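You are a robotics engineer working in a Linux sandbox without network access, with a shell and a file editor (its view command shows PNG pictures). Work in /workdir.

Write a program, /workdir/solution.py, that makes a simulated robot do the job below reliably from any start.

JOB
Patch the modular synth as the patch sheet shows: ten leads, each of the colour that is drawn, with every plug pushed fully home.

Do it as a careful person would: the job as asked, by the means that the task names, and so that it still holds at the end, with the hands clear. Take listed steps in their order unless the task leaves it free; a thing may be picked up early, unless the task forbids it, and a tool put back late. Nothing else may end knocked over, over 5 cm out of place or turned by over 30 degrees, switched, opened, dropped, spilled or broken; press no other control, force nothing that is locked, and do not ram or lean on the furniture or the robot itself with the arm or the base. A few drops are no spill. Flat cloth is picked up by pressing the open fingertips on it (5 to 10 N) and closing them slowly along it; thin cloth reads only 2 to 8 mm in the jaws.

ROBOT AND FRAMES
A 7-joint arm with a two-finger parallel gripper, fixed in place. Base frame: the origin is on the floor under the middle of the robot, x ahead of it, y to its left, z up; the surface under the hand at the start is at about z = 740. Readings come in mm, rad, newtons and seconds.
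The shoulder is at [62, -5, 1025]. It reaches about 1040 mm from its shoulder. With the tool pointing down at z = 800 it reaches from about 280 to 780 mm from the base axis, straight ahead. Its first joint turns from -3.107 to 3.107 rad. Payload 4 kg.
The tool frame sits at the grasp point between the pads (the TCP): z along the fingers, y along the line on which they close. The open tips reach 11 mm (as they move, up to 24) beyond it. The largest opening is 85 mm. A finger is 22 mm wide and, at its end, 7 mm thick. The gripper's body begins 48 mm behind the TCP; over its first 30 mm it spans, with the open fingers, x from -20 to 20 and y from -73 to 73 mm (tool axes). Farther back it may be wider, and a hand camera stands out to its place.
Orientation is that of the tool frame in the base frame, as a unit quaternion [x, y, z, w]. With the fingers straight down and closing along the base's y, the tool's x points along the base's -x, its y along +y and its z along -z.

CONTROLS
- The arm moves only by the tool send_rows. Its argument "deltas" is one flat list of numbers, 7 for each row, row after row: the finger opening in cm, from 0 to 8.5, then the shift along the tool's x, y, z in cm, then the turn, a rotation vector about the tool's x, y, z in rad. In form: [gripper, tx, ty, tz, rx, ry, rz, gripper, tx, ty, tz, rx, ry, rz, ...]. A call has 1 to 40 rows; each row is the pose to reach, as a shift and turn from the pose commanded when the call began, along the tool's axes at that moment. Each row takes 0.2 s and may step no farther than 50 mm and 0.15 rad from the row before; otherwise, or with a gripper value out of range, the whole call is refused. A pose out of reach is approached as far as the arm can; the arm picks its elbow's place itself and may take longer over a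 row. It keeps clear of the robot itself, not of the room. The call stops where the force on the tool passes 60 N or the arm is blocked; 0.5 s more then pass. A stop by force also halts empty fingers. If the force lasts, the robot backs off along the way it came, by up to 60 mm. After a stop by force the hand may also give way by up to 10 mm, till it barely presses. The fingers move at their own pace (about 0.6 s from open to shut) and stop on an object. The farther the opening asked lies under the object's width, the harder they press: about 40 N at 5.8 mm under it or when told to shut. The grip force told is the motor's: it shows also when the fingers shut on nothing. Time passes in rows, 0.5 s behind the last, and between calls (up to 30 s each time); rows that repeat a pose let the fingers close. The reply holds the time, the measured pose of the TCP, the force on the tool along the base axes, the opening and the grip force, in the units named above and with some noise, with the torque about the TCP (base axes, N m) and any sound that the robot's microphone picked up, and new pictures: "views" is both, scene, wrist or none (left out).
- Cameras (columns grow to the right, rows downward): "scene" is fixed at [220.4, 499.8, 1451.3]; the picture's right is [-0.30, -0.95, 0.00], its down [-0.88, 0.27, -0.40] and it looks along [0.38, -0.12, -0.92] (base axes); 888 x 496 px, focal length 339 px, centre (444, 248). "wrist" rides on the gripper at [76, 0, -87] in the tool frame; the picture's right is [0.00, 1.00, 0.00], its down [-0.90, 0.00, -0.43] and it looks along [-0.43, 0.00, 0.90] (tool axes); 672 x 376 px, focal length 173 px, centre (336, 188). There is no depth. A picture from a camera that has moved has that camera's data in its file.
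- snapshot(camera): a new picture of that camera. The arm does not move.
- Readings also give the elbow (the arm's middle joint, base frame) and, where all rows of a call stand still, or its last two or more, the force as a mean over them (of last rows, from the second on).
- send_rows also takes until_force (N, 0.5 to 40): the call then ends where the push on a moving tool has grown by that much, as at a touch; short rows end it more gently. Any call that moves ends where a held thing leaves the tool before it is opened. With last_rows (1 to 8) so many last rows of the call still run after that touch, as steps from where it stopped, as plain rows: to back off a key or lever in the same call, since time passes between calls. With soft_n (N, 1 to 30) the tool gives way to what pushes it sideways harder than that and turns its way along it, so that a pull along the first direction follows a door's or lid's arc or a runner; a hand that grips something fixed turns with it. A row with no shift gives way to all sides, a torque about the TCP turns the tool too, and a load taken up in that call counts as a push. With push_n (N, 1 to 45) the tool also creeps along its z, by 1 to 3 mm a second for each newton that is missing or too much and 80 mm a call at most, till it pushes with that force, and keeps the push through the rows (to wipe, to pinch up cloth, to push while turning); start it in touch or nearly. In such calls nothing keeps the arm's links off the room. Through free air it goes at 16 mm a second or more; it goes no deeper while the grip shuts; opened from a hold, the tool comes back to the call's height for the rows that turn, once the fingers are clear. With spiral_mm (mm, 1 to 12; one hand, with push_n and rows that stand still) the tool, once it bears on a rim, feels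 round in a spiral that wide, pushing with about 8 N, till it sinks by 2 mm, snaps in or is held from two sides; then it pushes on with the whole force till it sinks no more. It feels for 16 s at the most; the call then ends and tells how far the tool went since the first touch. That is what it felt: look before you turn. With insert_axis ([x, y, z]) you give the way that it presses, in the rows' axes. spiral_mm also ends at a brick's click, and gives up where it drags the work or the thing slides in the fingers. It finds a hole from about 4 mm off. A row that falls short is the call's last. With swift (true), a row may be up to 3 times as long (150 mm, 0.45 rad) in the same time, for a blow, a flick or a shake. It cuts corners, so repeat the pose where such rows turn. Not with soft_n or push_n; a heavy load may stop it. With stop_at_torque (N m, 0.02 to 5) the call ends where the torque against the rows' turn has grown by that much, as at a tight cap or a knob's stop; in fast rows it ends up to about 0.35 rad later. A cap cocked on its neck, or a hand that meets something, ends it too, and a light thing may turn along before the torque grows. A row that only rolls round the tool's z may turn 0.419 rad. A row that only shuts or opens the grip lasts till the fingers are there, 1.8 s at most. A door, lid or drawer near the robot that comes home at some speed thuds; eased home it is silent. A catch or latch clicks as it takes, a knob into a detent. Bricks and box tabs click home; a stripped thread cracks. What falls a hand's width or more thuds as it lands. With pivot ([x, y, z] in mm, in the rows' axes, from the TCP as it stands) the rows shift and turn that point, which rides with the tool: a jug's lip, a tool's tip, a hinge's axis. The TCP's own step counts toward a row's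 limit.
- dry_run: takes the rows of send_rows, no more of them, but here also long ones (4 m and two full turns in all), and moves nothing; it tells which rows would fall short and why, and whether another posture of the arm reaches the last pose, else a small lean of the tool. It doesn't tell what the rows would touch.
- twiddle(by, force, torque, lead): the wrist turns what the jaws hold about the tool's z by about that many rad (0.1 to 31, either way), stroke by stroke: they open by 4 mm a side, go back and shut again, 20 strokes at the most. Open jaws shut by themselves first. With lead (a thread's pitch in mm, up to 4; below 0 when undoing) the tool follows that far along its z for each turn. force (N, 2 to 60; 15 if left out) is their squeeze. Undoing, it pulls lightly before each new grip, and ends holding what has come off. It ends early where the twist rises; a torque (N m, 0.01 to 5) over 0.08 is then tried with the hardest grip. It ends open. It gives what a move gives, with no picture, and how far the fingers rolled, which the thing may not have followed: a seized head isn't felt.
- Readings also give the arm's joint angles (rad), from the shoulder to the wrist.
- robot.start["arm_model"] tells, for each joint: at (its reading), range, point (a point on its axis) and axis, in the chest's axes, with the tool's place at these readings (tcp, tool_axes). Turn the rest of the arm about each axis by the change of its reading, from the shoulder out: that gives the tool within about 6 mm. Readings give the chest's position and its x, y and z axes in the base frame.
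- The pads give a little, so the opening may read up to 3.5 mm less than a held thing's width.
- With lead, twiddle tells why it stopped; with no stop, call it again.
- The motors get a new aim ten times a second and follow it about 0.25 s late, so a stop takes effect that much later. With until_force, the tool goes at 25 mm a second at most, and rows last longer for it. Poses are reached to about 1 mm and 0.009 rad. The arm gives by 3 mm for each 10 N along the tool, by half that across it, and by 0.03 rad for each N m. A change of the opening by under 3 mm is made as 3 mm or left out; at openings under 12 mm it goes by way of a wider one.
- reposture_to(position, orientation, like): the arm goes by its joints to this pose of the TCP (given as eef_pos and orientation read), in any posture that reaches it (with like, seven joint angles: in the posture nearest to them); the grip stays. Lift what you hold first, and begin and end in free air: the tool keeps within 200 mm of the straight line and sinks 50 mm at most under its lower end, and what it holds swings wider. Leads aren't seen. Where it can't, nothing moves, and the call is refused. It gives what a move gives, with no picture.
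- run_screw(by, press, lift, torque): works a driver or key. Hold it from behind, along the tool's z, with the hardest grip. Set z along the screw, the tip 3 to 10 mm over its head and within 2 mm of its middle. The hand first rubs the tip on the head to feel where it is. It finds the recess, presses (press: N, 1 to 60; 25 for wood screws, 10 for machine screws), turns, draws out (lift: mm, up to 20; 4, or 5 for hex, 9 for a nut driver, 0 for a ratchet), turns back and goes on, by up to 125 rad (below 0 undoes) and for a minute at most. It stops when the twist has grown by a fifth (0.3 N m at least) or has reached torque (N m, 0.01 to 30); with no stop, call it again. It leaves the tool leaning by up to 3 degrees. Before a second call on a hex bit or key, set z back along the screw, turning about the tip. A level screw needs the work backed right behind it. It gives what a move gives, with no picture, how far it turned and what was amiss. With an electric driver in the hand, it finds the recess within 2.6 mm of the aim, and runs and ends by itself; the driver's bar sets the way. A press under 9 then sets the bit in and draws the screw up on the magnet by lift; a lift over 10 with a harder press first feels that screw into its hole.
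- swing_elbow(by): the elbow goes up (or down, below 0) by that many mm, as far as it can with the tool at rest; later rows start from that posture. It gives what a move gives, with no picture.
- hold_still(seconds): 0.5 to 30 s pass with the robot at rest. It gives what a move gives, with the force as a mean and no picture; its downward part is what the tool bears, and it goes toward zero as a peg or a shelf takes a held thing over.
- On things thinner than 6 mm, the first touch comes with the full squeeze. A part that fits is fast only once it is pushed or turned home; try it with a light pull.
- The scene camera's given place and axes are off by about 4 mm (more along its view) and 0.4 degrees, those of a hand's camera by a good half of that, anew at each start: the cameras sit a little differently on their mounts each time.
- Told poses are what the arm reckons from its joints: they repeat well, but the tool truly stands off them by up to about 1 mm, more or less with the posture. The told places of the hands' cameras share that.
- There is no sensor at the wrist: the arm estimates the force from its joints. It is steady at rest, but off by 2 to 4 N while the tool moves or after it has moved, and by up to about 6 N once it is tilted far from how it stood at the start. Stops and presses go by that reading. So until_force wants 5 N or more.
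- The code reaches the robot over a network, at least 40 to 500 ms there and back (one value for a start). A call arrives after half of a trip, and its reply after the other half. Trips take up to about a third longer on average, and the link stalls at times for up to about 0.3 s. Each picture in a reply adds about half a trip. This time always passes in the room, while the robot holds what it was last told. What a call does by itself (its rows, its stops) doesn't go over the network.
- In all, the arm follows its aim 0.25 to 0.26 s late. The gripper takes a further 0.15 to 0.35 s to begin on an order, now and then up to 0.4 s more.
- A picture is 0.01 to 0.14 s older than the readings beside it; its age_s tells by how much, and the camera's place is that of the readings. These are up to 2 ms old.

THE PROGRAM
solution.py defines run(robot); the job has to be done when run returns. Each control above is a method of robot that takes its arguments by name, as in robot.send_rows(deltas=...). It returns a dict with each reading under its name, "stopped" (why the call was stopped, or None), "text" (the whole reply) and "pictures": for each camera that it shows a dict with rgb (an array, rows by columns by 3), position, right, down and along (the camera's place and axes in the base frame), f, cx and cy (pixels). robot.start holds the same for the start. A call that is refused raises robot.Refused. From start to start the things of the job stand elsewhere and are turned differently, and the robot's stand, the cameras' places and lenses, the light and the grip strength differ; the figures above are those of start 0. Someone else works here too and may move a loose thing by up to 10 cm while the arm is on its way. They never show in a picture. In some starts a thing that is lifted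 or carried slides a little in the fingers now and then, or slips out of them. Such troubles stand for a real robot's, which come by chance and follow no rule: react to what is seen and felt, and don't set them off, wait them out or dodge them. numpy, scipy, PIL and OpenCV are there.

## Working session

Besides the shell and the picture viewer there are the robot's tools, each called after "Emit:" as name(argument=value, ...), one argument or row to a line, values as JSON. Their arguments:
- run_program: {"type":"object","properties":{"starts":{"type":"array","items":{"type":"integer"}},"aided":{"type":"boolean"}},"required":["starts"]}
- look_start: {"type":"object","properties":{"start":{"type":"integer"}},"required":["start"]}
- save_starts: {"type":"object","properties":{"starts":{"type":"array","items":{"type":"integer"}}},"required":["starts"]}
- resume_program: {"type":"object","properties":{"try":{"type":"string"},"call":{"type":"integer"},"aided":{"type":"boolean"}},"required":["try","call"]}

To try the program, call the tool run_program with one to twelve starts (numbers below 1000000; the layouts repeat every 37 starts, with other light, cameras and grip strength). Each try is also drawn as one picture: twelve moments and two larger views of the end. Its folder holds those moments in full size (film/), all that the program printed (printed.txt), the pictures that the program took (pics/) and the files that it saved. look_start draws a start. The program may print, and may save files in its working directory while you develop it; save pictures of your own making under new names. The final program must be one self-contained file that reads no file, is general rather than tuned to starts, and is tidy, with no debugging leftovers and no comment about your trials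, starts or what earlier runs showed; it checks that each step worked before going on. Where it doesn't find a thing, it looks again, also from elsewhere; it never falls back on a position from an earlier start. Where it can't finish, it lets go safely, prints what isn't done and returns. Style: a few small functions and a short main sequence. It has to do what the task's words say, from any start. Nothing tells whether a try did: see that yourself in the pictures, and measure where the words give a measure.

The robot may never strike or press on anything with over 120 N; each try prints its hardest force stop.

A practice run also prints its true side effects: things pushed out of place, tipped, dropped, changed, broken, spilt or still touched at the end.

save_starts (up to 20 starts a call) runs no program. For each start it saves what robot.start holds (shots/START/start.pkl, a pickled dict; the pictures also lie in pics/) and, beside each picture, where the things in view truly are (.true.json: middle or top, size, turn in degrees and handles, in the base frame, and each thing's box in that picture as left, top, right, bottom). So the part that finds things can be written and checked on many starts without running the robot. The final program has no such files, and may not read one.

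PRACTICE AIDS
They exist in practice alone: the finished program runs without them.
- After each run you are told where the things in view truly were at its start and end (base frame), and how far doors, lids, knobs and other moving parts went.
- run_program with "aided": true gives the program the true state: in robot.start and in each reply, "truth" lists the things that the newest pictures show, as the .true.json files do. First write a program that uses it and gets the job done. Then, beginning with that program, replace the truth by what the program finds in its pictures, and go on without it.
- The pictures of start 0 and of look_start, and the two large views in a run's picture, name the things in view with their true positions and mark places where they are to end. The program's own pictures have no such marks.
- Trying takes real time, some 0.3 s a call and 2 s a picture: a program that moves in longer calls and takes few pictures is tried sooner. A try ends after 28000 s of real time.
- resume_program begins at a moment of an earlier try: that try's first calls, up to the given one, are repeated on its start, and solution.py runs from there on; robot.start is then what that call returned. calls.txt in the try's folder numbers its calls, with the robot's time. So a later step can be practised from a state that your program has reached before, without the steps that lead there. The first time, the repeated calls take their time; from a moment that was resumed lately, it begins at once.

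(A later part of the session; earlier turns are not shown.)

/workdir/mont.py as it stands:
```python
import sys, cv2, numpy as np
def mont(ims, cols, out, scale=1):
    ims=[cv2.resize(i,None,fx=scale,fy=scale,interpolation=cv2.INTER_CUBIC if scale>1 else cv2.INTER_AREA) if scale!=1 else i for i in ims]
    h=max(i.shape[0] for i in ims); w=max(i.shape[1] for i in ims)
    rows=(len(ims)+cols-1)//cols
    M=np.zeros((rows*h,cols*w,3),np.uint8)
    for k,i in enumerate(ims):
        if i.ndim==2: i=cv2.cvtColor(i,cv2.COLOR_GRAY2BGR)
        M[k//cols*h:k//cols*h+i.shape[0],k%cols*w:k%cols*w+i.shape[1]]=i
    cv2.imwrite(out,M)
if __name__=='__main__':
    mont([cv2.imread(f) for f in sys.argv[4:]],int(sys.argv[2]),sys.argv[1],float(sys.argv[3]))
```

Emit:
run_program(
  starts=[25,26,27,28,29,30,31,32,33,34,35,36],
)

```text
start 25: the program ran to its end; ended at 2140 s after 1014 calls; force stops 0; side effects: none; picture: runs/036_start25/film.png
truly, at the start (base frame, mm): yellow patch lead middle [225.0, 324.0, 743.0]; yellow patch plug middle [283.0, 399.0, 745.0], turned 132.0 degrees; yellow patch plug middle [306.0, 374.0, 745.0], turned 132.0 degrees; blue patch lead middle [372.0, 149.0, 743.0]; blue patch plug middle [425.0, 227.0, 745.0], turned 136.0 degrees; blue patch plug middle [449.0, 203.0, 745.0], turned 136.0 degrees; yellow patch lead middle [49.0, 436.0, 743.0]; yellow patch plug middle [101.0, 515.0, 745.0], turned 136.0 degrees; yellow patch plug middle [126.0, 491.0, 745.0], turned 136.0 degrees; red patch lead middle [213.0, 691.0, 743.0]; red patch plug middle [154.0, 618.0, 745.0], turned 151.0 degrees; red patch plug middle [183.0, 602.0, 745.0], turned 151.0 degrees; green patch lead middle [319.0, 202.0, 743.0];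 green patch plug middle [371.0, 279.0, 745.0], turned 135.0 degrees; green patch plug middle [395.0, 255.0, 745.0], turned 135.0 degrees; green patch lead middle [184.0, 398.0, 743.0]
truly, at the end (base frame, mm): yellow patch lead middle [312.0, 269.0, 853.0]; yellow patch plug middle [368.0, 314.0, 798.0], turned 162.0 degrees; yellow patch plug middle [317.0, 358.0, 827.0], turned 150.0 degrees; blue patch lead middle [370.0, 254.0, 847.0]; blue patch plug middle [426.0, 299.0, 798.0], turned 165.0 degrees; blue patch plug middle [375.0, 342.0, 827.0], turned 131.0 degrees; yellow patch lead middle [441.0, 243.0, 836.0]; yellow patch plug middle [404.0, 335.0, 827.0], turned 134.0 degrees; red patch lead middle [704.0, 24.0, 746.0]; red patch plug middle [611.0, -81.0, 747.0], turned 142.0 degrees; red patch plug middle [845.0, 35.0, 746.0], turned -93.0 degrees; green patch lead middle [506.0, 223.0, 834.0]; green patch plug middle [571.0, 261.0, 798.0], turned 170.0 degrees; green patch plug middle [491.0, 312.0, 827.0], turned 130.0 degrees; green patch lead middle [759.0, -64.0, 744.0]; green patch plug middle [630.0, -107.0, 747.0], turned -76.0 degrees
Not done (the hand does not come free to survey the table); jacks (row, column) still empty: [(1, 9), (0, 10), (1, 8), (0, 11), (1, 7)]

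start 26: the program ran to its end; ended at 2542 s after 1238 calls; force stops 0; side effects: none; picture: runs/036_start26/film.png
truly, at the start (base frame, mm): yellow patch lead middle [254.0, 410.0, 743.0]; yellow patch plug middle [314.0, 483.0, 745.0], turned 130.0 degrees; yellow patch plug middle [336.0, 458.0, 745.0], turned 130.0 degrees; blue patch lead middle [425.0, 297.0, 743.0]; blue patch plug middle [481.0, 372.0, 745.0], turned 133.0 degrees; blue patch plug middle [504.0, 347.0, 745.0], turned 133.0 degrees; yellow patch lead middle [73.0, 581.0, 743.0]; yellow patch plug middle [137.0, 650.0, 745.0], turned 127.0 degrees; yellow patch plug middle [158.0, 623.0, 745.0], turned 127.0 degrees; red patch lead middle [289.0, 736.0, 743.0]; red patch plug middle [196.0, 723.0, 745.0], turned 108.0 degrees; red patch plug middle [207.0, 691.0, 745.0], turned 108.0 degrees; green patch lead middle [350.0, 334.0, 743.0]; green patch plug middle [412.0, 404.0, 745.0], turned 128.0 degrees; green patch plug middle [433.0, 377.0, 745.0], turned 128.0 degrees; green patch lead middle [234.0, 461.0, 743.0]
truly, at the end (base frame, mm): yellow patch lead middle [279.0, 598.0, 853.0]; yellow patch plug middle [348.0, 614.0, 798.0], turned 139.0 degrees; yellow patch plug middle [322.0, 676.0, 827.0], turned 117.0 degrees; blue patch lead middle [325.0, 559.0, 850.0]; blue patch plug middle [394.0, 575.0, 798.0], turned 139.0 degrees; blue patch plug middle [368.0, 637.0, 827.0], turned 116.0 degrees; yellow patch lead middle [360.0, 532.0, 842.0]; yellow patch plug middle [440.0, 536.0, 798.0], turned 132.0 degrees; yellow patch plug middle [391.0, 617.0, 827.0], turned 110.0 degrees; red patch lead middle [467.0, 472.0, 845.0]; red patch plug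 middle [531.0, 458.0, 798.0], turned -57.0 degrees; red patch plug middle [505.0, 520.0, 827.0], turned -104.0 degrees; green patch lead middle [434.0, 463.0, 855.0]; green patch plug middle [507.0, 477.0, 799.0], turned -41.0 degrees; green patch plug middle [459.0, 559.0, 827.0], turned -30.0 degrees; green patch lead middle [470.0, 443.0, 849.0]

start 27: the program ran to its end; ended at 3349 s after 1481 calls; force stops 0; side effects: none; picture: runs/036_start27/film.png
truly, at the start (base frame, mm): yellow patch lead middle [371.0, 291.0, 743.0]; yellow patch plug middle [412.0, 376.0, 745.0], turned 143.0 degrees; yellow patch plug middle [440.0, 356.0, 745.0], turned 144.0 degrees; blue patch lead middle [486.0, 124.0, 743.0]; blue patch plug middle [530.0, 207.0, 745.0], turned 141.0 degrees; blue patch plug middle [557.0, 186.0, 745.0], turned 142.0 degrees; yellow patch lead middle [173.0, 419.0, 743.0]; yellow patch plug middle [222.0, 500.0, 745.0], turned 138.0 degrees; yellow patch plug middle [247.0, 477.0, 745.0], turned 138.0 degrees; red patch plug middle [335.0, 592.0, 745.0], turned 141.0 degrees; red patch plug middle [362.0, 571.0, 745.0], turned 141.0 degrees; green patch lead middle [443.0, 187.0, 743.0]; green patch plug middle [496.0, 264.0, 745.0], turned 135.0 degrees; green patch plug middle [520.0, 240.0, 745.0], turned 135.0 degrees; green patch lead middle [281.0, 309.0, 743.0]; green patch plug middle [324.0, 392.0, 745.0], turned 142.0 degrees
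truly, at the end (base frame, mm): yellow patch lead middle [374.0, 466.0, 853.0]; blue patch lead middle [414.0, 423.0, 849.0]; blue patch plug middle [485.0, 429.0, 798.0], turned 126.0 degrees; yellow patch lead middle [445.0, 390.0, 839.0]; yellow patch plug middle [525.0, 384.0, 798.0], turned 124.0 degrees; red patch lead middle [547.0, 325.0, 837.0]; red patch plug middle [587.0, 360.0, 827.0], turned 149.0 degrees; red patch plug middle [605.0, 295.0, 798.0], turned 46.0 degrees; green patch lead middle [505.0, 335.0, 828.0]; green patch plug middle [547.0, 404.0, 827.0], turned 28.0 degrees; green patch plug middle [585.0, 318.0, 798.0], turned 124.0 degrees; green patch lead middle [542.0, 289.0, 848.0]; green patch plug middle [625.0, 273.0, 798.0], turned 134.0 degrees; green patch plug middle [567.0, 382.0, 827.0], turned 99.0 degrees; red patch lead middle [480.0, 359.0, 838.0]; red patch plug middle [565.0, 340.0, 798.0], turned 127.0 degrees

start 28: the program ran to its end; ended at 2589 s after 1287 calls; force stops 0; side effects: none; picture: runs/036_start28/film.png
truly, at the start (base frame, mm): yellow patch lead middle [351.0, 341.0, 743.0]; yellow patch plug middle [396.0, 424.0, 745.0], turned 141.0 degrees; yellow patch plug middle [422.0, 402.0, 745.0], turned 141.0 degrees; blue patch lead middle [488.0, 218.0, 743.0]; blue patch plug middle [547.0, 295.0, 745.0], turned 136.0 degrees; blue patch plug middle [563.0, 267.0, 745.0], turned 133.0 degrees; yellow patch lead middle [141.0, 464.0, 743.0]; yellow patch plug middle [202.0, 537.0, 745.0], turned 128.0 degrees; yellow patch plug middle [224.0, 508.0, 746.0], turned 130.0 degrees; red patch lead middle [420.0, 758.0, 743.0]; red patch plug middle [350.0, 698.0, 745.0],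 turned 137.0 degrees; red patch plug middle [375.0, 675.0, 745.0], turned 137.0 degrees; green patch lead middle [427.0, 227.0, 743.0]; green patch plug middle [466.0, 312.0, 745.0], turned 145.0 degrees; green patch plug middle [494.0, 293.0, 745.0], turned 145.0 degrees; green patch lead middle [268.0, 401.0, 743.0]
truly, at the end (base frame, mm): yellow patch lead middle [374.0, 539.0, 853.0]; yellow patch plug middle [444.0, 551.0, 798.0], turned 127.0 degrees; yellow patch plug middle [420.0, 614.0, 827.0], turned 120.0 degrees; blue patch lead middle [418.0, 498.0, 849.0]; blue patch plug middle [488.0, 511.0, 798.0], turned 134.0 degrees; blue patch plug middle [464.0, 573.0, 827.0], turned 108.0 degrees; yellow patch lead middle [452.0, 468.0, 838.0]; yellow patch plug middle [532.0, 470.0, 798.0], turned 130.0 degrees; yellow patch plug middle [486.0, 553.0, 827.0], turned 101.0 degrees; red patch lead middle [547.0, 383.0, 844.0]; red patch plug middle [620.0, 388.0, 798.0], turned -68.0 degrees; red patch plug middle [596.0, 451.0, 827.0], turned 86.0 degrees; green patch lead middle [519.0, 407.0, 837.0]; green patch plug middle [598.0, 409.0, 798.0], turned 141.0 degrees; green patch plug middle [552.0, 491.0, 828.0], turned 120.0 degrees; green patch lead middle [554.0, 384.0, 840.0]

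start 29: the program ran to its end; ended at 3606 s after 1749 calls; force stops 0; side effects: none; picture: runs/036_start29/film.png
truly, at the start (base frame, mm): yellow patch lead middle [287.0, 261.0, 744.0]; yellow patch plug middle [318.0, 354.0, 745.0], turned 154.0 degrees; yellow patch plug middle [341.0, 333.0, 745.0], turned 155.0 degrees; blue patch lead middle [424.0, 157.0, 743.0]; blue patch plug middle [483.0, 229.0, 745.0], turned 130.0 degrees; blue patch plug middle [505.0, 203.0, 745.0], turned 130.0 degrees; yellow patch lead middle [95.0, 507.0, 743.0]; yellow patch plug middle [167.0, 568.0, 745.0], turned 120.0 degrees; yellow patch plug middle [184.0, 539.0, 745.0], turned 120.0 degrees; red patch lead middle [336.0, 666.0, 743.0]; red patch plug middle [245.0, 640.0, 745.0], turned 116.0 degrees; red patch plug middle [260.0, 610.0, 745.0], turned 116.0 degrees; green patch lead middle [392.0, 211.0, 743.0]; green patch plug middle [443.0, 290.0, 745.0], turned 137.0 degrees; green patch plug middle [468.0, 267.0, 745.0], turned 137.0 degrees; green patch lead middle [205.0, 304.0, 743.0]
truly, at the end (base frame, mm): yellow patch lead middle [296.0, 463.0, 831.0]; yellow patch plug middle [367.0, 471.0, 798.0], turned 127.0 degrees; yellow patch plug middle [348.0, 535.0, 827.0], turned 96.0 degrees; blue patch lead middle [332.0, 433.0, 840.0]; blue patch plug middle [408.0, 427.0, 798.0], turned 131.0 degrees; blue patch plug middle [389.0, 492.0, 827.0], turned -124.0 degrees; yellow patch lead middle [370.0, 400.0, 817.0]; yellow patch plug middle [448.0, 383.0, 798.0], turned 126.0 degrees; yellow patch plug middle [409.0, 469.0, 827.0], turned 99.0 degrees; red patch lead middle [728.0, 33.0, 743.0]; red patch plug middle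 [666.0, -90.0, 745.0], turned 162.0 degrees; red patch plug middle [863.0, 72.0, 746.0], turned -75.0 degrees; green patch lead middle [436.0, 346.0, 818.0]; green patch plug middle [510.0, 318.0, 798.0], turned 137.0 degrees; green patch plug middle [470.0, 404.0, 827.0], turned 101.0 degrees; green patch lead middle [718.0, -112.0, 743.0]
Not done (too many tries at one jack); jacks (row, column) still empty: [(1, 9), (0, 10), (1, 8), (0, 11), (1, 7)]

start 30: the program ran to its end; ended at 2702 s after 1294 calls; force stops 0; side effects: none; picture: runs/036_start30/film.png
truly, at the start (base frame, mm): yellow patch lead middle [253.0, 368.0, 744.0]; yellow patch plug middle [318.0, 434.0, 745.0], turned 127.0 degrees; yellow patch plug middle [339.0, 407.0, 745.0], turned 127.0 degrees; blue patch lead middle [376.0, 182.0, 743.0]; blue patch plug middle [439.0, 252.0, 745.0], turned 128.0 degrees; blue patch plug middle [459.0, 225.0, 745.0], turned 128.0 degrees; yellow patch lead middle [81.0, 470.0, 744.0]; yellow patch plug middle [133.0, 553.0, 745.0], turned 139.0 degrees; yellow patch plug middle [171.0, 506.0, 749.0], turned 123.0 degrees; red patch lead middle [276.0, 789.0, 743.0]; red patch plug middle [228.0, 708.0, 745.0], turned 159.0 degrees; red patch plug middle [260.0, 696.0, 745.0], turned 159.0 degrees; green patch lead middle [340.0, 237.0, 743.0]; green patch plug middle [397.0, 311.0, 745.0], turned 132.0 degrees; green patch plug middle [420.0, 286.0, 745.0], turned 132.0 degrees; green patch lead middle [183.0, 319.0, 743.0]
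truly, at the end (base frame, mm): yellow patch lead middle [255.0, 497.0, 854.0]; blue patch lead middle [295.0, 457.0, 850.0]; blue patch plug middle [364.0, 470.0, 798.0], turned 134.0 degrees; yellow patch lead middle [328.0, 428.0, 843.0]; yellow patch plug middle [408.0, 428.0, 798.0], turned 127.0 degrees; red patch lead middle [427.0, 334.0, 855.0]; red patch plug middle [494.0, 345.0, 798.0], turned 9.0 degrees; red patch plug middle [472.0, 408.0, 827.0], turned 103.0 degrees; green patch lead middle [395.0, 365.0, 841.0]; green patch plug middle [473.0, 366.0, 798.0], turned 139.0 degrees; green patch plug middle [428.0, 449.0, 827.0], turned 105.0 degrees; green patch lead middle [431.0, 333.0, 848.0]; green patch plug middle [516.0, 325.0, 798.0], turned 140.0 degrees; green patch plug middle [450.0, 429.0, 827.0], turned 120.0 degrees; red patch lead middle [369.0, 395.0, 848.0]; red patch plug middle [451.0, 387.0, 798.0], turned 128.0 degrees

start 31: the program ran to its end; ended at 2924 s after 1309 calls; force stops 0; side effects: none; picture: runs/036_start31/film.png
truly, at the start (base frame, mm): yellow patch lead middle [351.0, 320.0, 743.0]; yellow patch plug middle [414.0, 390.0, 745.0], turned 127.0 degrees; yellow patch plug middle [435.0, 363.0, 745.0], turned 127.0 degrees; blue patch lead middle [520.0, 190.0, 743.0]; blue patch plug middle [583.0, 260.0, 745.0], turned 127.0 degrees; blue patch plug middle [604.0, 232.0, 745.0], turned 127.0 degrees; yellow patch lead middle [198.0, 504.0, 744.0]; yellow patch plug middle [266.0, 570.0, 745.0], turned 124.0 degrees; yellow patch plug middle [285.0, 540.0, 746.0], turned 123.0 degrees; red patch lead middle [518.0, 737.0, 743.0]; red patch plug middle [426.0, 720.0, 745.0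], turned 109.0 degrees; red patch plug middle [437.0, 688.0, 745.0], turned 109.0 degrees; green patch lead middle [469.0, 214.0, 743.0]; green patch plug middle [522.0, 292.0, 745.0], turned 135.0 degrees; green patch plug middle [546.0, 268.0, 745.0], turned 135.0 degrees; green patch lead middle [347.0, 392.0, 743.0]
truly, at the end (base frame, mm): blue patch plug middle [505.0, 482.0, 798.0], turned 128.0 degrees; yellow patch lead middle [520.0, 432.0, 842.0]; yellow patch plug middle [546.0, 438.0, 798.0], turned 143.0 degrees; red patch lead middle [555.0, 348.0, 846.0]; red patch plug middle [609.0, 415.0, 827.0], turned -84.0 degrees; red patch plug middle [628.0, 351.0, 798.0], turned -67.0 degrees; green patch lead middle [531.0, 374.0, 847.0]; green patch plug middle [608.0, 373.0, 798.0], turned 141.0 degrees; green patch lead middle [565.0, 343.0, 845.0]; green patch plug middle [649.0, 329.0, 798.0], turned 136.0 degrees; green patch plug middle [589.0, 436.0, 827.0], turned 103.0 degrees; red patch lead middle [503.0, 409.0, 843.0]; red patch plug middle [587.0, 394.0, 798.0], turned 119.0 degrees; white patch lead middle [494.0, 409.0, 845.0]; white patch plug middle [567.0, 416.0, 798.0], turned -52.0 degrees; blue patch lead middle [521.0, 376.0, 846.0]

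start 32: the program ran to its end; ended at 2451 s after 1265 calls; force stops 0; side effects: none; picture: runs/036_start32/film.png
truly, at the start (base frame, mm): yellow patch lead middle [263.0, 330.0, 743.0]; yellow patch plug middle [307.0, 414.0, 745.0], turned 142.0 degrees; yellow patch plug middle [334.0, 393.0, 745.0], turned 142.0 degrees; blue patch lead middle [383.0, 193.0, 743.0]; blue patch plug middle [449.0, 260.0, 745.0], turned 125.0 degrees; blue patch plug middle [468.0, 232.0, 745.0], turned 125.0 degrees; yellow patch lead middle [113.0, 488.0, 743.0]; yellow patch plug middle [168.0, 565.0, 745.0], turned 134.0 degrees; yellow patch plug middle [191.0, 540.0, 745.0], turned 134.0 degrees; red patch lead middle [280.0, 744.0, 743.0]; red patch plug middle [204.0, 689.0, 745.0], turned 136.0 degrees; red patch plug middle [228.0, 666.0, 745.0], turned 136.0 degrees; green patch lead middle [306.0, 224.0, 743.0]; green patch plug middle [373.0, 289.0, 745.0], turned 123.0 degrees; green patch plug middle [392.0, 260.0, 745.0], turned 123.0 degrees; green patch lead middle [196.0, 367.0, 743.0]
truly, at the end (base frame, mm): yellow patch lead middle [241.0, 491.0, 854.0]; blue patch lead middle [282.0, 449.0, 849.0]; blue patch plug middle [352.0, 457.0, 798.0], turned 130.0 degrees; yellow patch lead middle [325.0, 409.0, 844.0]; yellow patch plug middle [394.0, 414.0, 798.0], turned 134.0 degrees; red patch lead middle [434.0, 357.0, 839.0]; red patch plug middle [477.0, 327.0, 798.0], turned -59.0 degrees; red patch plug middle [457.0, 391.0, 827.0], turned -148.0 degrees; green patch lead middle [377.0, 351.0, 838.0]; green patch plug middle [456.0, 349.0, 798.0], turned 129.0 degrees; green patch lead middle [407.0, 313.0, 846.0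]; green patch plug middle [436.0, 412.0, 827.0], turned 161.0 degrees; green patch plug middle [497.0, 305.0, 798.0], turned 135.0 degrees; red patch lead middle [357.0, 404.0, 838.0]; red patch plug middle [435.0, 370.0, 798.0], turned 131.0 degrees; white patch lead middle [339.0, 396.0, 831.0]

start 33: the program ran to its end; ended at 2769 s after 1352 calls; force stops 0; side effects: none; picture: runs/036_start33/film.png
truly, at the start (base frame, mm): yellow patch lead middle [310.0, 406.0, 743.0]; yellow patch plug middle [366.0, 482.0, 745.0], turned 133.0 degrees; yellow patch plug middle [389.0, 457.0, 745.0], turned 133.0 degrees; blue patch lead middle [482.0, 261.0, 743.0]; blue patch plug middle [524.0, 344.0, 745.0], turned 143.0 degrees; blue patch plug middle [551.0, 324.0, 745.0], turned 143.0 degrees; yellow patch lead middle [161.0, 535.0, 743.0]; yellow patch plug middle [215.0, 613.0, 745.0], turned 135.0 degrees; yellow patch plug middle [238.0, 588.0, 745.0], turned 135.0 degrees; red patch lead middle [332.0, 767.0, 743.0]; red patch plug middle [267.0, 699.0, 745.0], turned 146.0 degrees; red patch plug middle [295.0, 680.0, 745.0], turned 146.0 degrees; green patch lead middle [411.0, 292.0, 743.0]; green patch plug middle [456.0, 374.0, 745.0], turned 140.0 degrees; green patch plug middle [482.0, 352.0, 745.0], turned 140.0 degrees; green patch lead middle [275.0, 446.0, 743.0]
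truly, at the end (base frame, mm): yellow patch lead middle [313.0, 575.0, 853.0]; yellow patch plug middle [384.0, 586.0, 798.0], turned 133.0 degrees; yellow patch plug middle [363.0, 649.0, 827.0], turned 117.0 degrees; blue patch lead middle [356.0, 533.0, 851.0]; blue patch plug middle [426.0, 543.0, 798.0], turned 131.0 degrees; blue patch plug middle [405.0, 606.0, 827.0], turned 115.0 degrees; yellow patch lead middle [404.0, 489.0, 845.0]; yellow patch plug middle [468.0, 501.0, 798.0], turned 138.0 degrees; yellow patch plug middle [426.0, 585.0, 827.0], turned 94.0 degrees; red patch lead middle [477.0, 414.0, 842.0]; red patch plug middle [553.0, 415.0, 798.0], turned -87.0 degrees; red patch plug middle [531.0, 478.0, 828.0], turned -35.0 degrees; green patch lead middle [454.0, 438.0, 841.0]; green patch plug middle [531.0, 437.0, 798.0], turned 136.0 degrees; green patch plug middle [489.0, 521.0, 827.0], turned 104.0 degrees; green patch lead middle [491.0, 406.0, 846.0]

start 34: the program ran to its end; ended at 1793 s after 1002 calls; force stops 0; side effects: none; picture: runs/036_start34/film.png
truly, at the start (base frame, mm): yellow patch lead middle [372.0, 113.0, 743.0]; yellow patch plug middle [466.0, 124.0, 745.0], turned 86.0 degrees; yellow patch plug middle [464.0, 90.0, 745.0], turned 86.0 degrees; blue patch lead middle [316.0, -79.0, 743.0]; blue patch plug middle [409.0, -80.0, 745.0], turned 81.0 degrees; blue patch plug middle [403.0, -113.0, 745.0], turned 77.0 degrees; yellow patch lead middle [387.0, 426.0, 743.0]; yellow patch plug middle [473.0, 388.0, 745.0], turned 56.0 degrees; yellow patch plug middle [454.0, 360.0, 745.0], turned 56.0 degrees; green patch lead middle [377.0, -33.0, 743.0]; green patch plug middle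 [466.0, -8.0, 745.0], turned 95.0 degrees; green patch plug middle [471.0, -42.0, 745.0], turned 95.0 degrees; green patch lead middle [325.0, 173.0, 743.0]; green patch plug middle [417.0, 189.0, 745.0], turned 90.0 degrees; green patch plug middle [417.0, 155.0, 745.0], turned 90.0 degrees; red patch lead middle [316.0, -219.0, 743.0]
truly, at the end (base frame, mm): yellow patch lead middle [464.0, 204.0, 857.0]; yellow patch plug middle [522.0, 163.0, 798.0], turned 91.0 degrees; blue patch lead middle [317.0, -84.0, 743.0]; blue patch plug middle [407.0, -102.0, 745.0], turned 71.0 degrees; blue patch plug middle [403.0, -114.0, 745.0], turned 80.0 degrees; yellow patch lead middle [485.0, -401.0, 746.0]; yellow patch plug middle [363.0, -340.0, 746.0], turned -133.0 degrees; yellow patch plug middle [613.0, -342.0, 746.0], turned 118.0 degrees; red patch lead middle [503.0, -530.0, 744.0]; red patch plug middle [615.0, -459.0, 746.0], turned -79.0 degrees; red patch plug middle [369.0, -515.0, 745.0], turned 51.0 degrees; green patch lead middle [482.0, -390.0, 743.0]; green patch plug middle [616.0, -419.0, 746.0], turned 70.0 degrees; green patch plug middle [371.0, -472.0, 745.0], turned -47.0 degrees; green patch lead middle [480.0, -459.0, 743.0]; green patch plug middle [616.0, -508.0, 746.0], turned 69.0 degrees
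Not done (too many tries at one jack); jacks (row, column) still empty: [(0, 5), (0, 6), (1, 3), (0, 7), (1, 5), (0, 8), (1, 4), (0, 9), (1, 6), (1, 9), (0, 10), (1, 8), (0, 11), (1, 7)]

start 35: the program ran to its end; ended at 2985 s after 1353 calls; force stops 0; side effects: none; picture: runs/036_start35/film.png
truly, at the start (base frame, mm): yellow patch lead middle [249.0, 292.0, 745.0]; yellow patch plug middle [313.0, 356.0, 746.0], turned -41.0 degrees; yellow patch plug middle [331.0, 333.0, 745.0], turned -67.0 degrees; blue patch lead middle [429.0, 144.0, 743.0]; blue patch plug middle [480.0, 223.0, 745.0], turned 136.0 degrees; blue patch plug middle [505.0, 199.0, 745.0], turned 136.0 degrees; yellow patch lead middle [85.0, 362.0, 742.0]; yellow patch plug middle [129.0, 446.0, 745.0], turned 142.0 degrees; yellow patch plug middle [156.0, 425.0, 745.0], turned 142.0 degrees; red patch lead middle [291.0, 621.0, 743.0]; red patch plug middle [202.0, 591.0, 745.0], turned 119.0 degrees; red patch plug middle [218.0, 562.0, 745.0], turned 119.0 degrees; green patch lead middle [394.0, 183.0, 743.0]; green patch plug middle [433.0, 268.0, 745.0], turned 145.0 degrees; green patch plug middle [461.0, 249.0, 745.0], turned 145.0 degrees; green patch lead middle [233.0, 328.0, 743.0]
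truly, at the end (base frame, mm): yellow patch lead middle [274.0, 454.0, 859.0]; blue patch lead middle [403.0, 339.0, 853.0]; blue patch plug middle [507.0, 329.0, 827.0], turned 165.0 degrees; blue patch plug middle [405.0, 398.0, 798.0], turned 133.0 degrees; yellow patch lead middle [375.0, 375.0, 857.0]; yellow patch plug middle [425.0, 376.0, 798.0], turned 131.0 degrees; red patch lead middle [430.0, 298.0, 841.0]; red patch plug middle [506.0, 287.0, 798.0], turned -70.0 degrees; red patch plug middle [488.0, 351.0, 827.0], turned 77.0 degrees; green patch lead middle [402.0, 311.0, 829.0]; green patch plug middle [447.0, 396.0, 827.0], turned 156.0 degrees; green patch plug middle [486.0, 309.0, 798.0], turned 136.0 degrees; green patch lead middle [442.0, 278.0, 846.0]; green patch plug middle [526.0, 265.0, 798.0], turned 137.0 degrees; green patch plug middle [468.0, 374.0, 827.0], turned 104.0 degrees; red patch lead middle [382.0, 344.0, 829.0]

start 36: the program ran to its end; ended at 2993 s after 1505 calls; force stops 0; side effects: none; picture: runs/036_start36/film.png
truly, at the start (base frame, mm): yellow patch lead middle [307.0, 298.0, 744.0]; yellow patch plug middle [382.0, 347.0, 745.0], turned 110.0 degrees; yellow patch plug middle [402.0, 323.0, 745.0], turned 114.0 degrees; blue patch lead middle [450.0, 127.0, 743.0]; blue patch plug middle [519.0, 190.0, 745.0], turned 122.0 degrees; blue patch plug middle [537.0, 161.0, 745.0], turned 122.0 degrees; yellow patch lead middle [191.0, 396.0, 744.0]; yellow patch plug middle [199.0, 490.0, 745.0], turned 164.0 degrees; yellow patch plug middle [232.0, 481.0, 746.0], turned 163.0 degrees; red patch lead middle [355.0, 671.0, 743.0]; red patch plug middle [289.0, 605.0, 745.0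], turned 146.0 degrees; red patch plug middle [317.0, 585.0, 745.0], turned 146.0 degrees; green patch lead middle [454.0, 199.0, 743.0]; green patch plug middle [507.0, 276.0, 745.0], turned 135.0 degrees; green patch plug middle [531.0, 252.0, 745.0], turned 135.0 degrees; green patch lead middle [287.0, 341.0, 744.0]
truly, at the end (base frame, mm): yellow patch lead middle [334.0, 450.0, 853.0]; blue patch lead middle [376.0, 409.0, 850.0]; blue patch plug middle [446.0, 421.0, 798.0], turned 131.0 degrees; yellow patch lead middle [410.0, 380.0, 844.0]; yellow patch plug middle [489.0, 380.0, 798.0], turned 132.0 degrees; red patch lead middle [503.0, 289.0, 838.0]; red patch plug middle [553.0, 360.0, 827.0], turned -72.0 degrees; red patch plug middle [576.0, 297.0, 798.0], turned -57.0 degrees; green patch lead middle [531.0, 369.0, 846.0]; green patch plug middle [554.0, 318.0, 798.0], turned 154.0 degrees; green patch lead middle [513.0, 291.0, 844.0]; green patch plug middle [531.0, 381.0, 828.0], turned -119.0 degrees; green patch plug middle [598.0, 277.0, 798.0], turned 143.0 degrees; red patch lead middle [452.0, 352.0, 852.0]; red patch plug middle [533.0, 339.0, 798.0], turned 130.0 degrees; white patch lead middle [455.0, 337.0, 846.0]
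```

```bash
cd /workdir; ls runs/036_start34 runs/036_start34/film; ls runs/036_start34/pics | wc -l; ls runs/036_start34/pics | tail -4; sed -n 560,640p runs/036_start34/calls.txt | cut -c1-170
```

```text
runs/036_start34:
calls.txt
film
film.png
pics
printed.txt
solution.py

runs/036_start34/film:
00_0s.png
01_46s.png
02_94s.png
03_174s.png
04_273s.png
05_423s.png
06_616s.png
07_759s.png
08_938s.png
09_1235s.png
10_1522s.png
11_1793s.png
722
996_wrist.json
996_wrist.png
998_wrist.json
998_wrist.png
560 1189.0 s dry_run
561 1191.2 s send_rows
562 1191.9 s dry_run
563 1194.0 s send_rows
564 1194.6 s dry_run
565 1196.7 s send_rows
566 1197.3 s dry_run
567 1199.6 s send_rows
568 1200.2 s dry_run
569 1202.5 s send_rows
570 1205.6 s send_rows
571 1206.1 s dry_run
572 1207.9 s send_rows
573 1208.6 s dry_run
574 1210.5 s send_rows
575 1211.1 s dry_run
576 1212.6 s send_rows
577 1213.3 s dry_run
578 1215.3 s send_rows
579 1216.0 s dry_run
580 1218.1 s send_rows
581 1218.7 s dry_run
582 1220.6 s send_rows
583 1221.3 s dry_run
584 1223.3 s send_rows
585 1224.0 s dry_run
586 1225.8 s send_rows
587 1226.5 s dry_run
588 1228.0 s send_rows
589 1228.6 s dry_run
590 1230.5 s send_rows
591 1231.1 s dry_run
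592 1232.6 s send_rows
593 1233.2 s dry_run
594 1235.1 s send_rows
595 1235.7 s dry_run
596 1237.6 s send_rows
597 1242.1 s send_rows
598 1242.6 s dry_run
599 1244.1 s send_rows
600 1244.7 s dry_run
601 1246.4 s send_rows
602 1247.0 s dry_run
603 1248.9 s send_rows
604 1249.6 s dry_run
605 1251.5 s send_rows
606 1252.1 s dry_run
607 1253.8 s send_rows
608 1254.4 s dry_run
609 1256.1 s send_rows
610 1256.7 s dry_run
611 1258.8 s send_rows
612 1259.4 s dry_run
613 1261.5 s send_rows
614 1262.2 s dry_run
615 1263.8 s send_rows
616 1264.5 s dry_run
617 1266.6 s send_rows
618 1267.2 s dry_run
619 1269.1 s send_rows
620 1269.7 s dry_run
621 1271.6 s send_rows
622 1272.2 s dry_run
623 1274.1 s send_rows
624 1279.1 s send_rows
625 1279.6 s dry_run
626 1281.1 s send_rows
627 1281.7 s dry_run
628 1283.6 s send_rows
629 1284.2 s dry_run
630 1286.1 s send_rows
631 1286.8 s dry_run
632 1288.8 s send_rows
633 1289.5 s dry_run
634 1291.3 s send_rows
635 1292.0 s dry_run
636 1293.9 s send_rows
637 1294.5 s dry_run
638 1296.2 s send_rows
639 1296.8 s dry_run
640 1298.6 s send_rows
```

View /workdir/runs/036_start34/film.png

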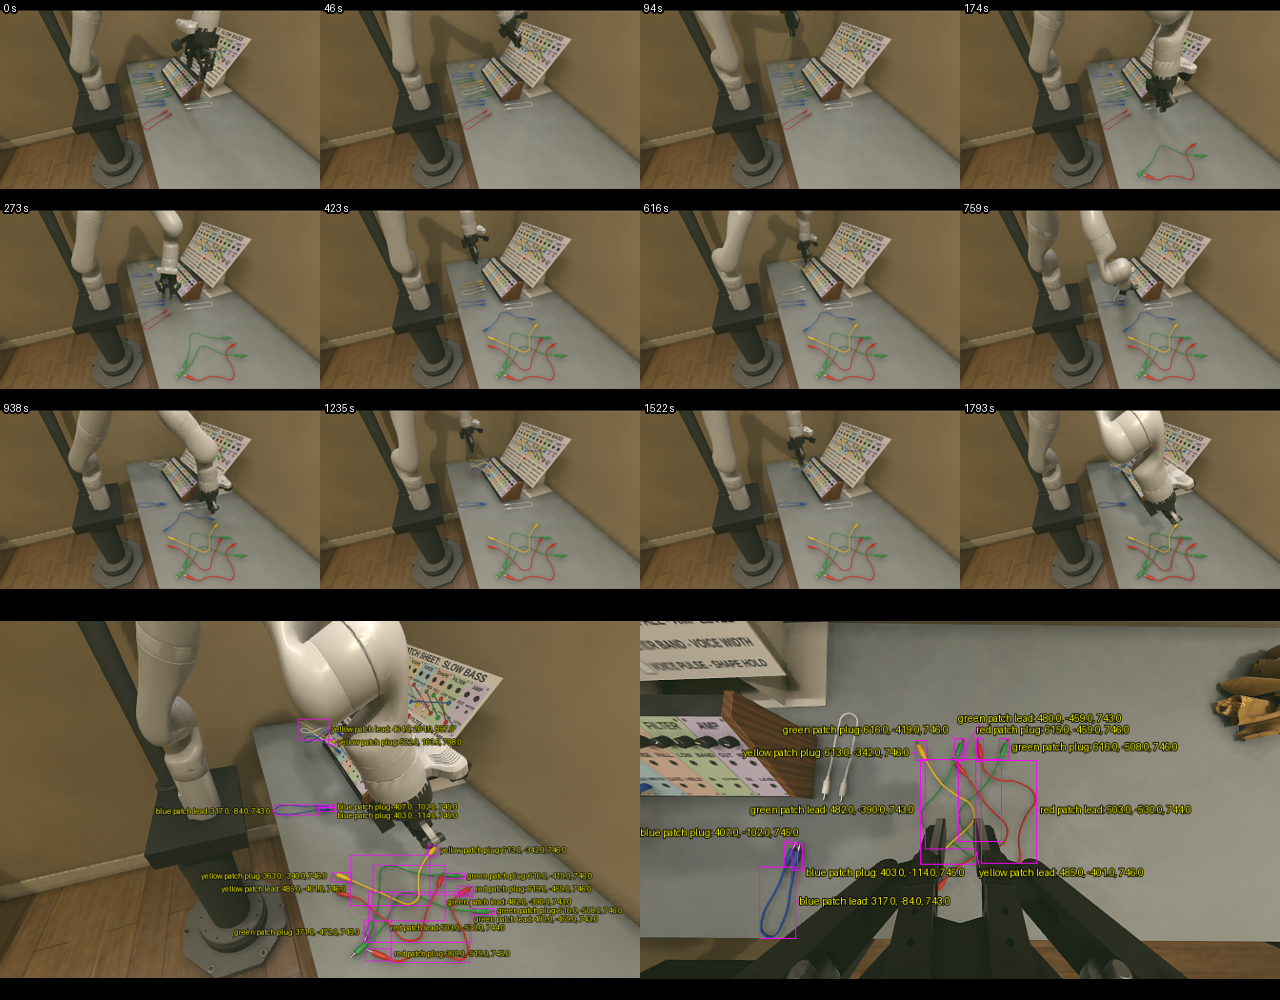

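View /workdir/runs/036_start25/film.png

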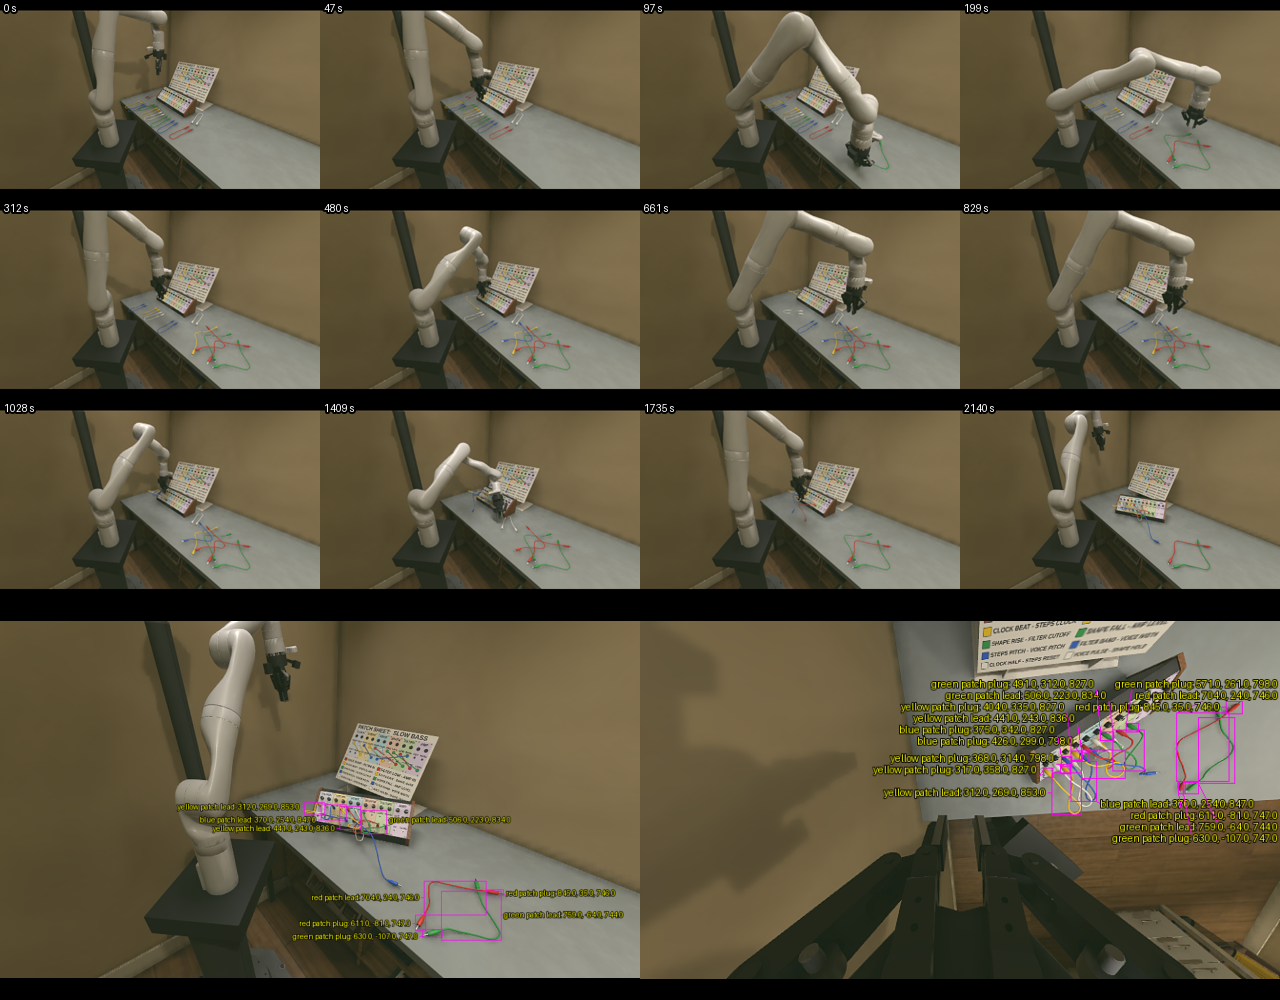

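View /workdir/runs/036_start29/film.png

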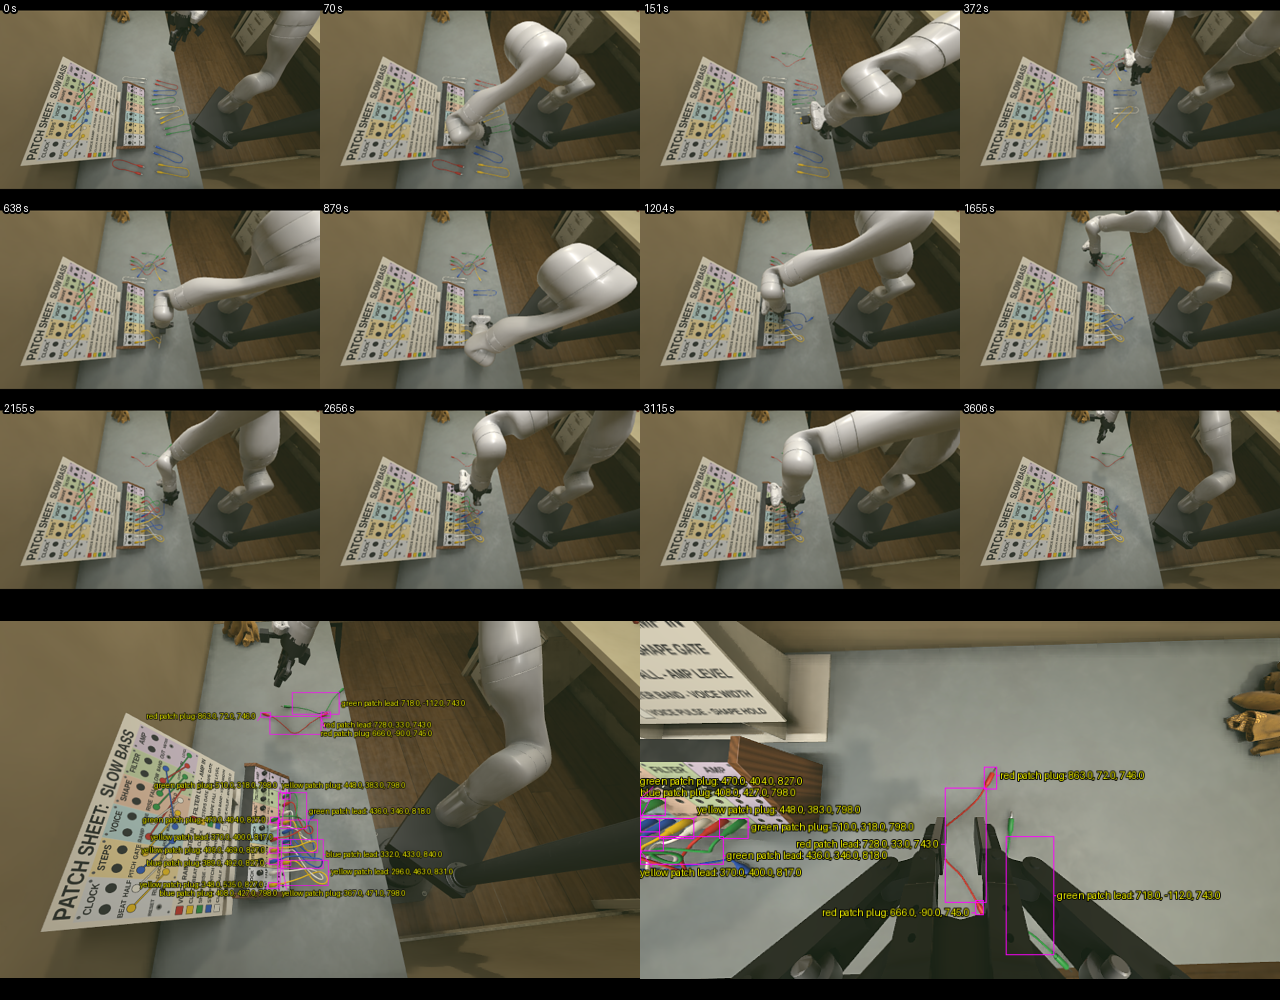

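```bash
cd /workdir; tail -75 runs/036_start25/calls.txt | cut -c1-200 | grep -v dry_run; cat runs/036_start25/pics/10_wrist.json 2>/dev/null || ls runs/036_start25/pics | sort -n | head -20; cat lib.py | head -40
```

```text
940 1960.3 s send_rows
941 1961.7 s send_rows
943 1964.0 s send_rows
944 1965.9 s send_rows
945 1967.4 s send_rows
946 1970.8 s send_rows
947 1972.1 s send_rows
949 1979.2 s send_rows
950 1986.1 s send_rows
951 1989.8 s send_rows
952 1991.5 s send_rows
953 1994.2 s send_rows
954 1997.7 s send_rows
955 1998.6 s send_rows
956 2000.2 s send_rows
957 2006.8 s send_rows
958 2008.2 s swing_elbow
960 2011.0 s send_rows
962 2013.4 s send_rows
964 2015.7 s send_rows
966 2017.9 s send_rows
968 2020.3 s send_rows
970 2022.7 s send_rows
972 2031.2 s send_rows
974 2033.9 s send_rows
976 2037.3 s send_rows
977 2039.2 s send_rows
979 2043.1 s send_rows
980 2044.9 s send_rows
981 2046.4 s send_rows
982 2049.8 s send_rows
984 2058.1 s send_rows
985 2059.8 s send_rows
986 2061.7 s send_rows
987 2063.0 s send_rows
988 2064.3 s send_rows
990 2068.1 s send_rows
991 2069.4 s send_rows
993 2071.0 s send_rows
994 2073.0 s send_rows
995 2077.2 s send_rows
997 2083.0 s send_rows
999 2091.0 s send_rows
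1001 2098.9 s send_rows
1003 2105.8 s send_rows
1005 2112.8 s send_rows
1007 2120.8 s send_rows
1008 2130.0 s send_rows
1009 2132.4 s send_rows
1010 2133.9 s send_rows
1011 2135.9 s send_rows
1012 2137.2 s send_rows
1013 2139.1 s send_rows
1014 2140.0 s send_rows
000_scene.json
000_scene.png
000_wrist.json
000_wrist.png
001_scene.json
001_scene.png
002_wrist.json
002_wrist.png
007_wrist.json
007_wrist.png
010_wrist.json
010_wrist.png
012_wrist.json
012_wrist.png
015_wrist.json
015_wrist.png
017_wrist.json
017_wrist.png
021_wrist.json
021_wrist.png
import pickle,glob,sys,time,cv2,numpy as np,build
from mont import mont
np.set_printoptions(suppress=True,linewidth=200,precision=2)
def log(*a): print(*a)
def checkpoint(j): pass
def keep(j): pass
def resumed(j): return False
exec(compile(build.source(),"SRC","exec"))
def rundir(r): return ([d for d in [f'/workdir/runs/{r}'] if glob.glob(d)] or sorted(glob.glob(f'/workdir/runs/*{r}')) or sorted(glob.glob(f'/workdir/runs/{r}*')))[-1]
def load(r):
    out=[]; f=open(rundir(r)+'/rec.pkl','rb')
    while True:
        try: out.append(pickle.load(f))
        except Exception: return out
def dec(o):
    o=dict(o)
    if o.get('pictures'): o['pictures']={k:{**p,'rgb':cv2.imdecode(p['rgb'],1)} for k,p in o['pictures'].items()}
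    return o
class End(BaseException): pass
class Replay:
    class Refused(Exception): pass
    def __init__(s,r,stop=10**9): s.L=load(r); s.start=dec(s.L[0][2]); s.n=0; s.stop=stop
    def __getattr__(s,name):
        def call(**kw):
            s.n+=1
            if s.n>=len(s.L) or s.n>s.stop: raise End()
            assert s.L[s.n][0]==name,(s.n,name,s.L[s.n][0])
            return dec(s.L[s.n][2])
        return call
```

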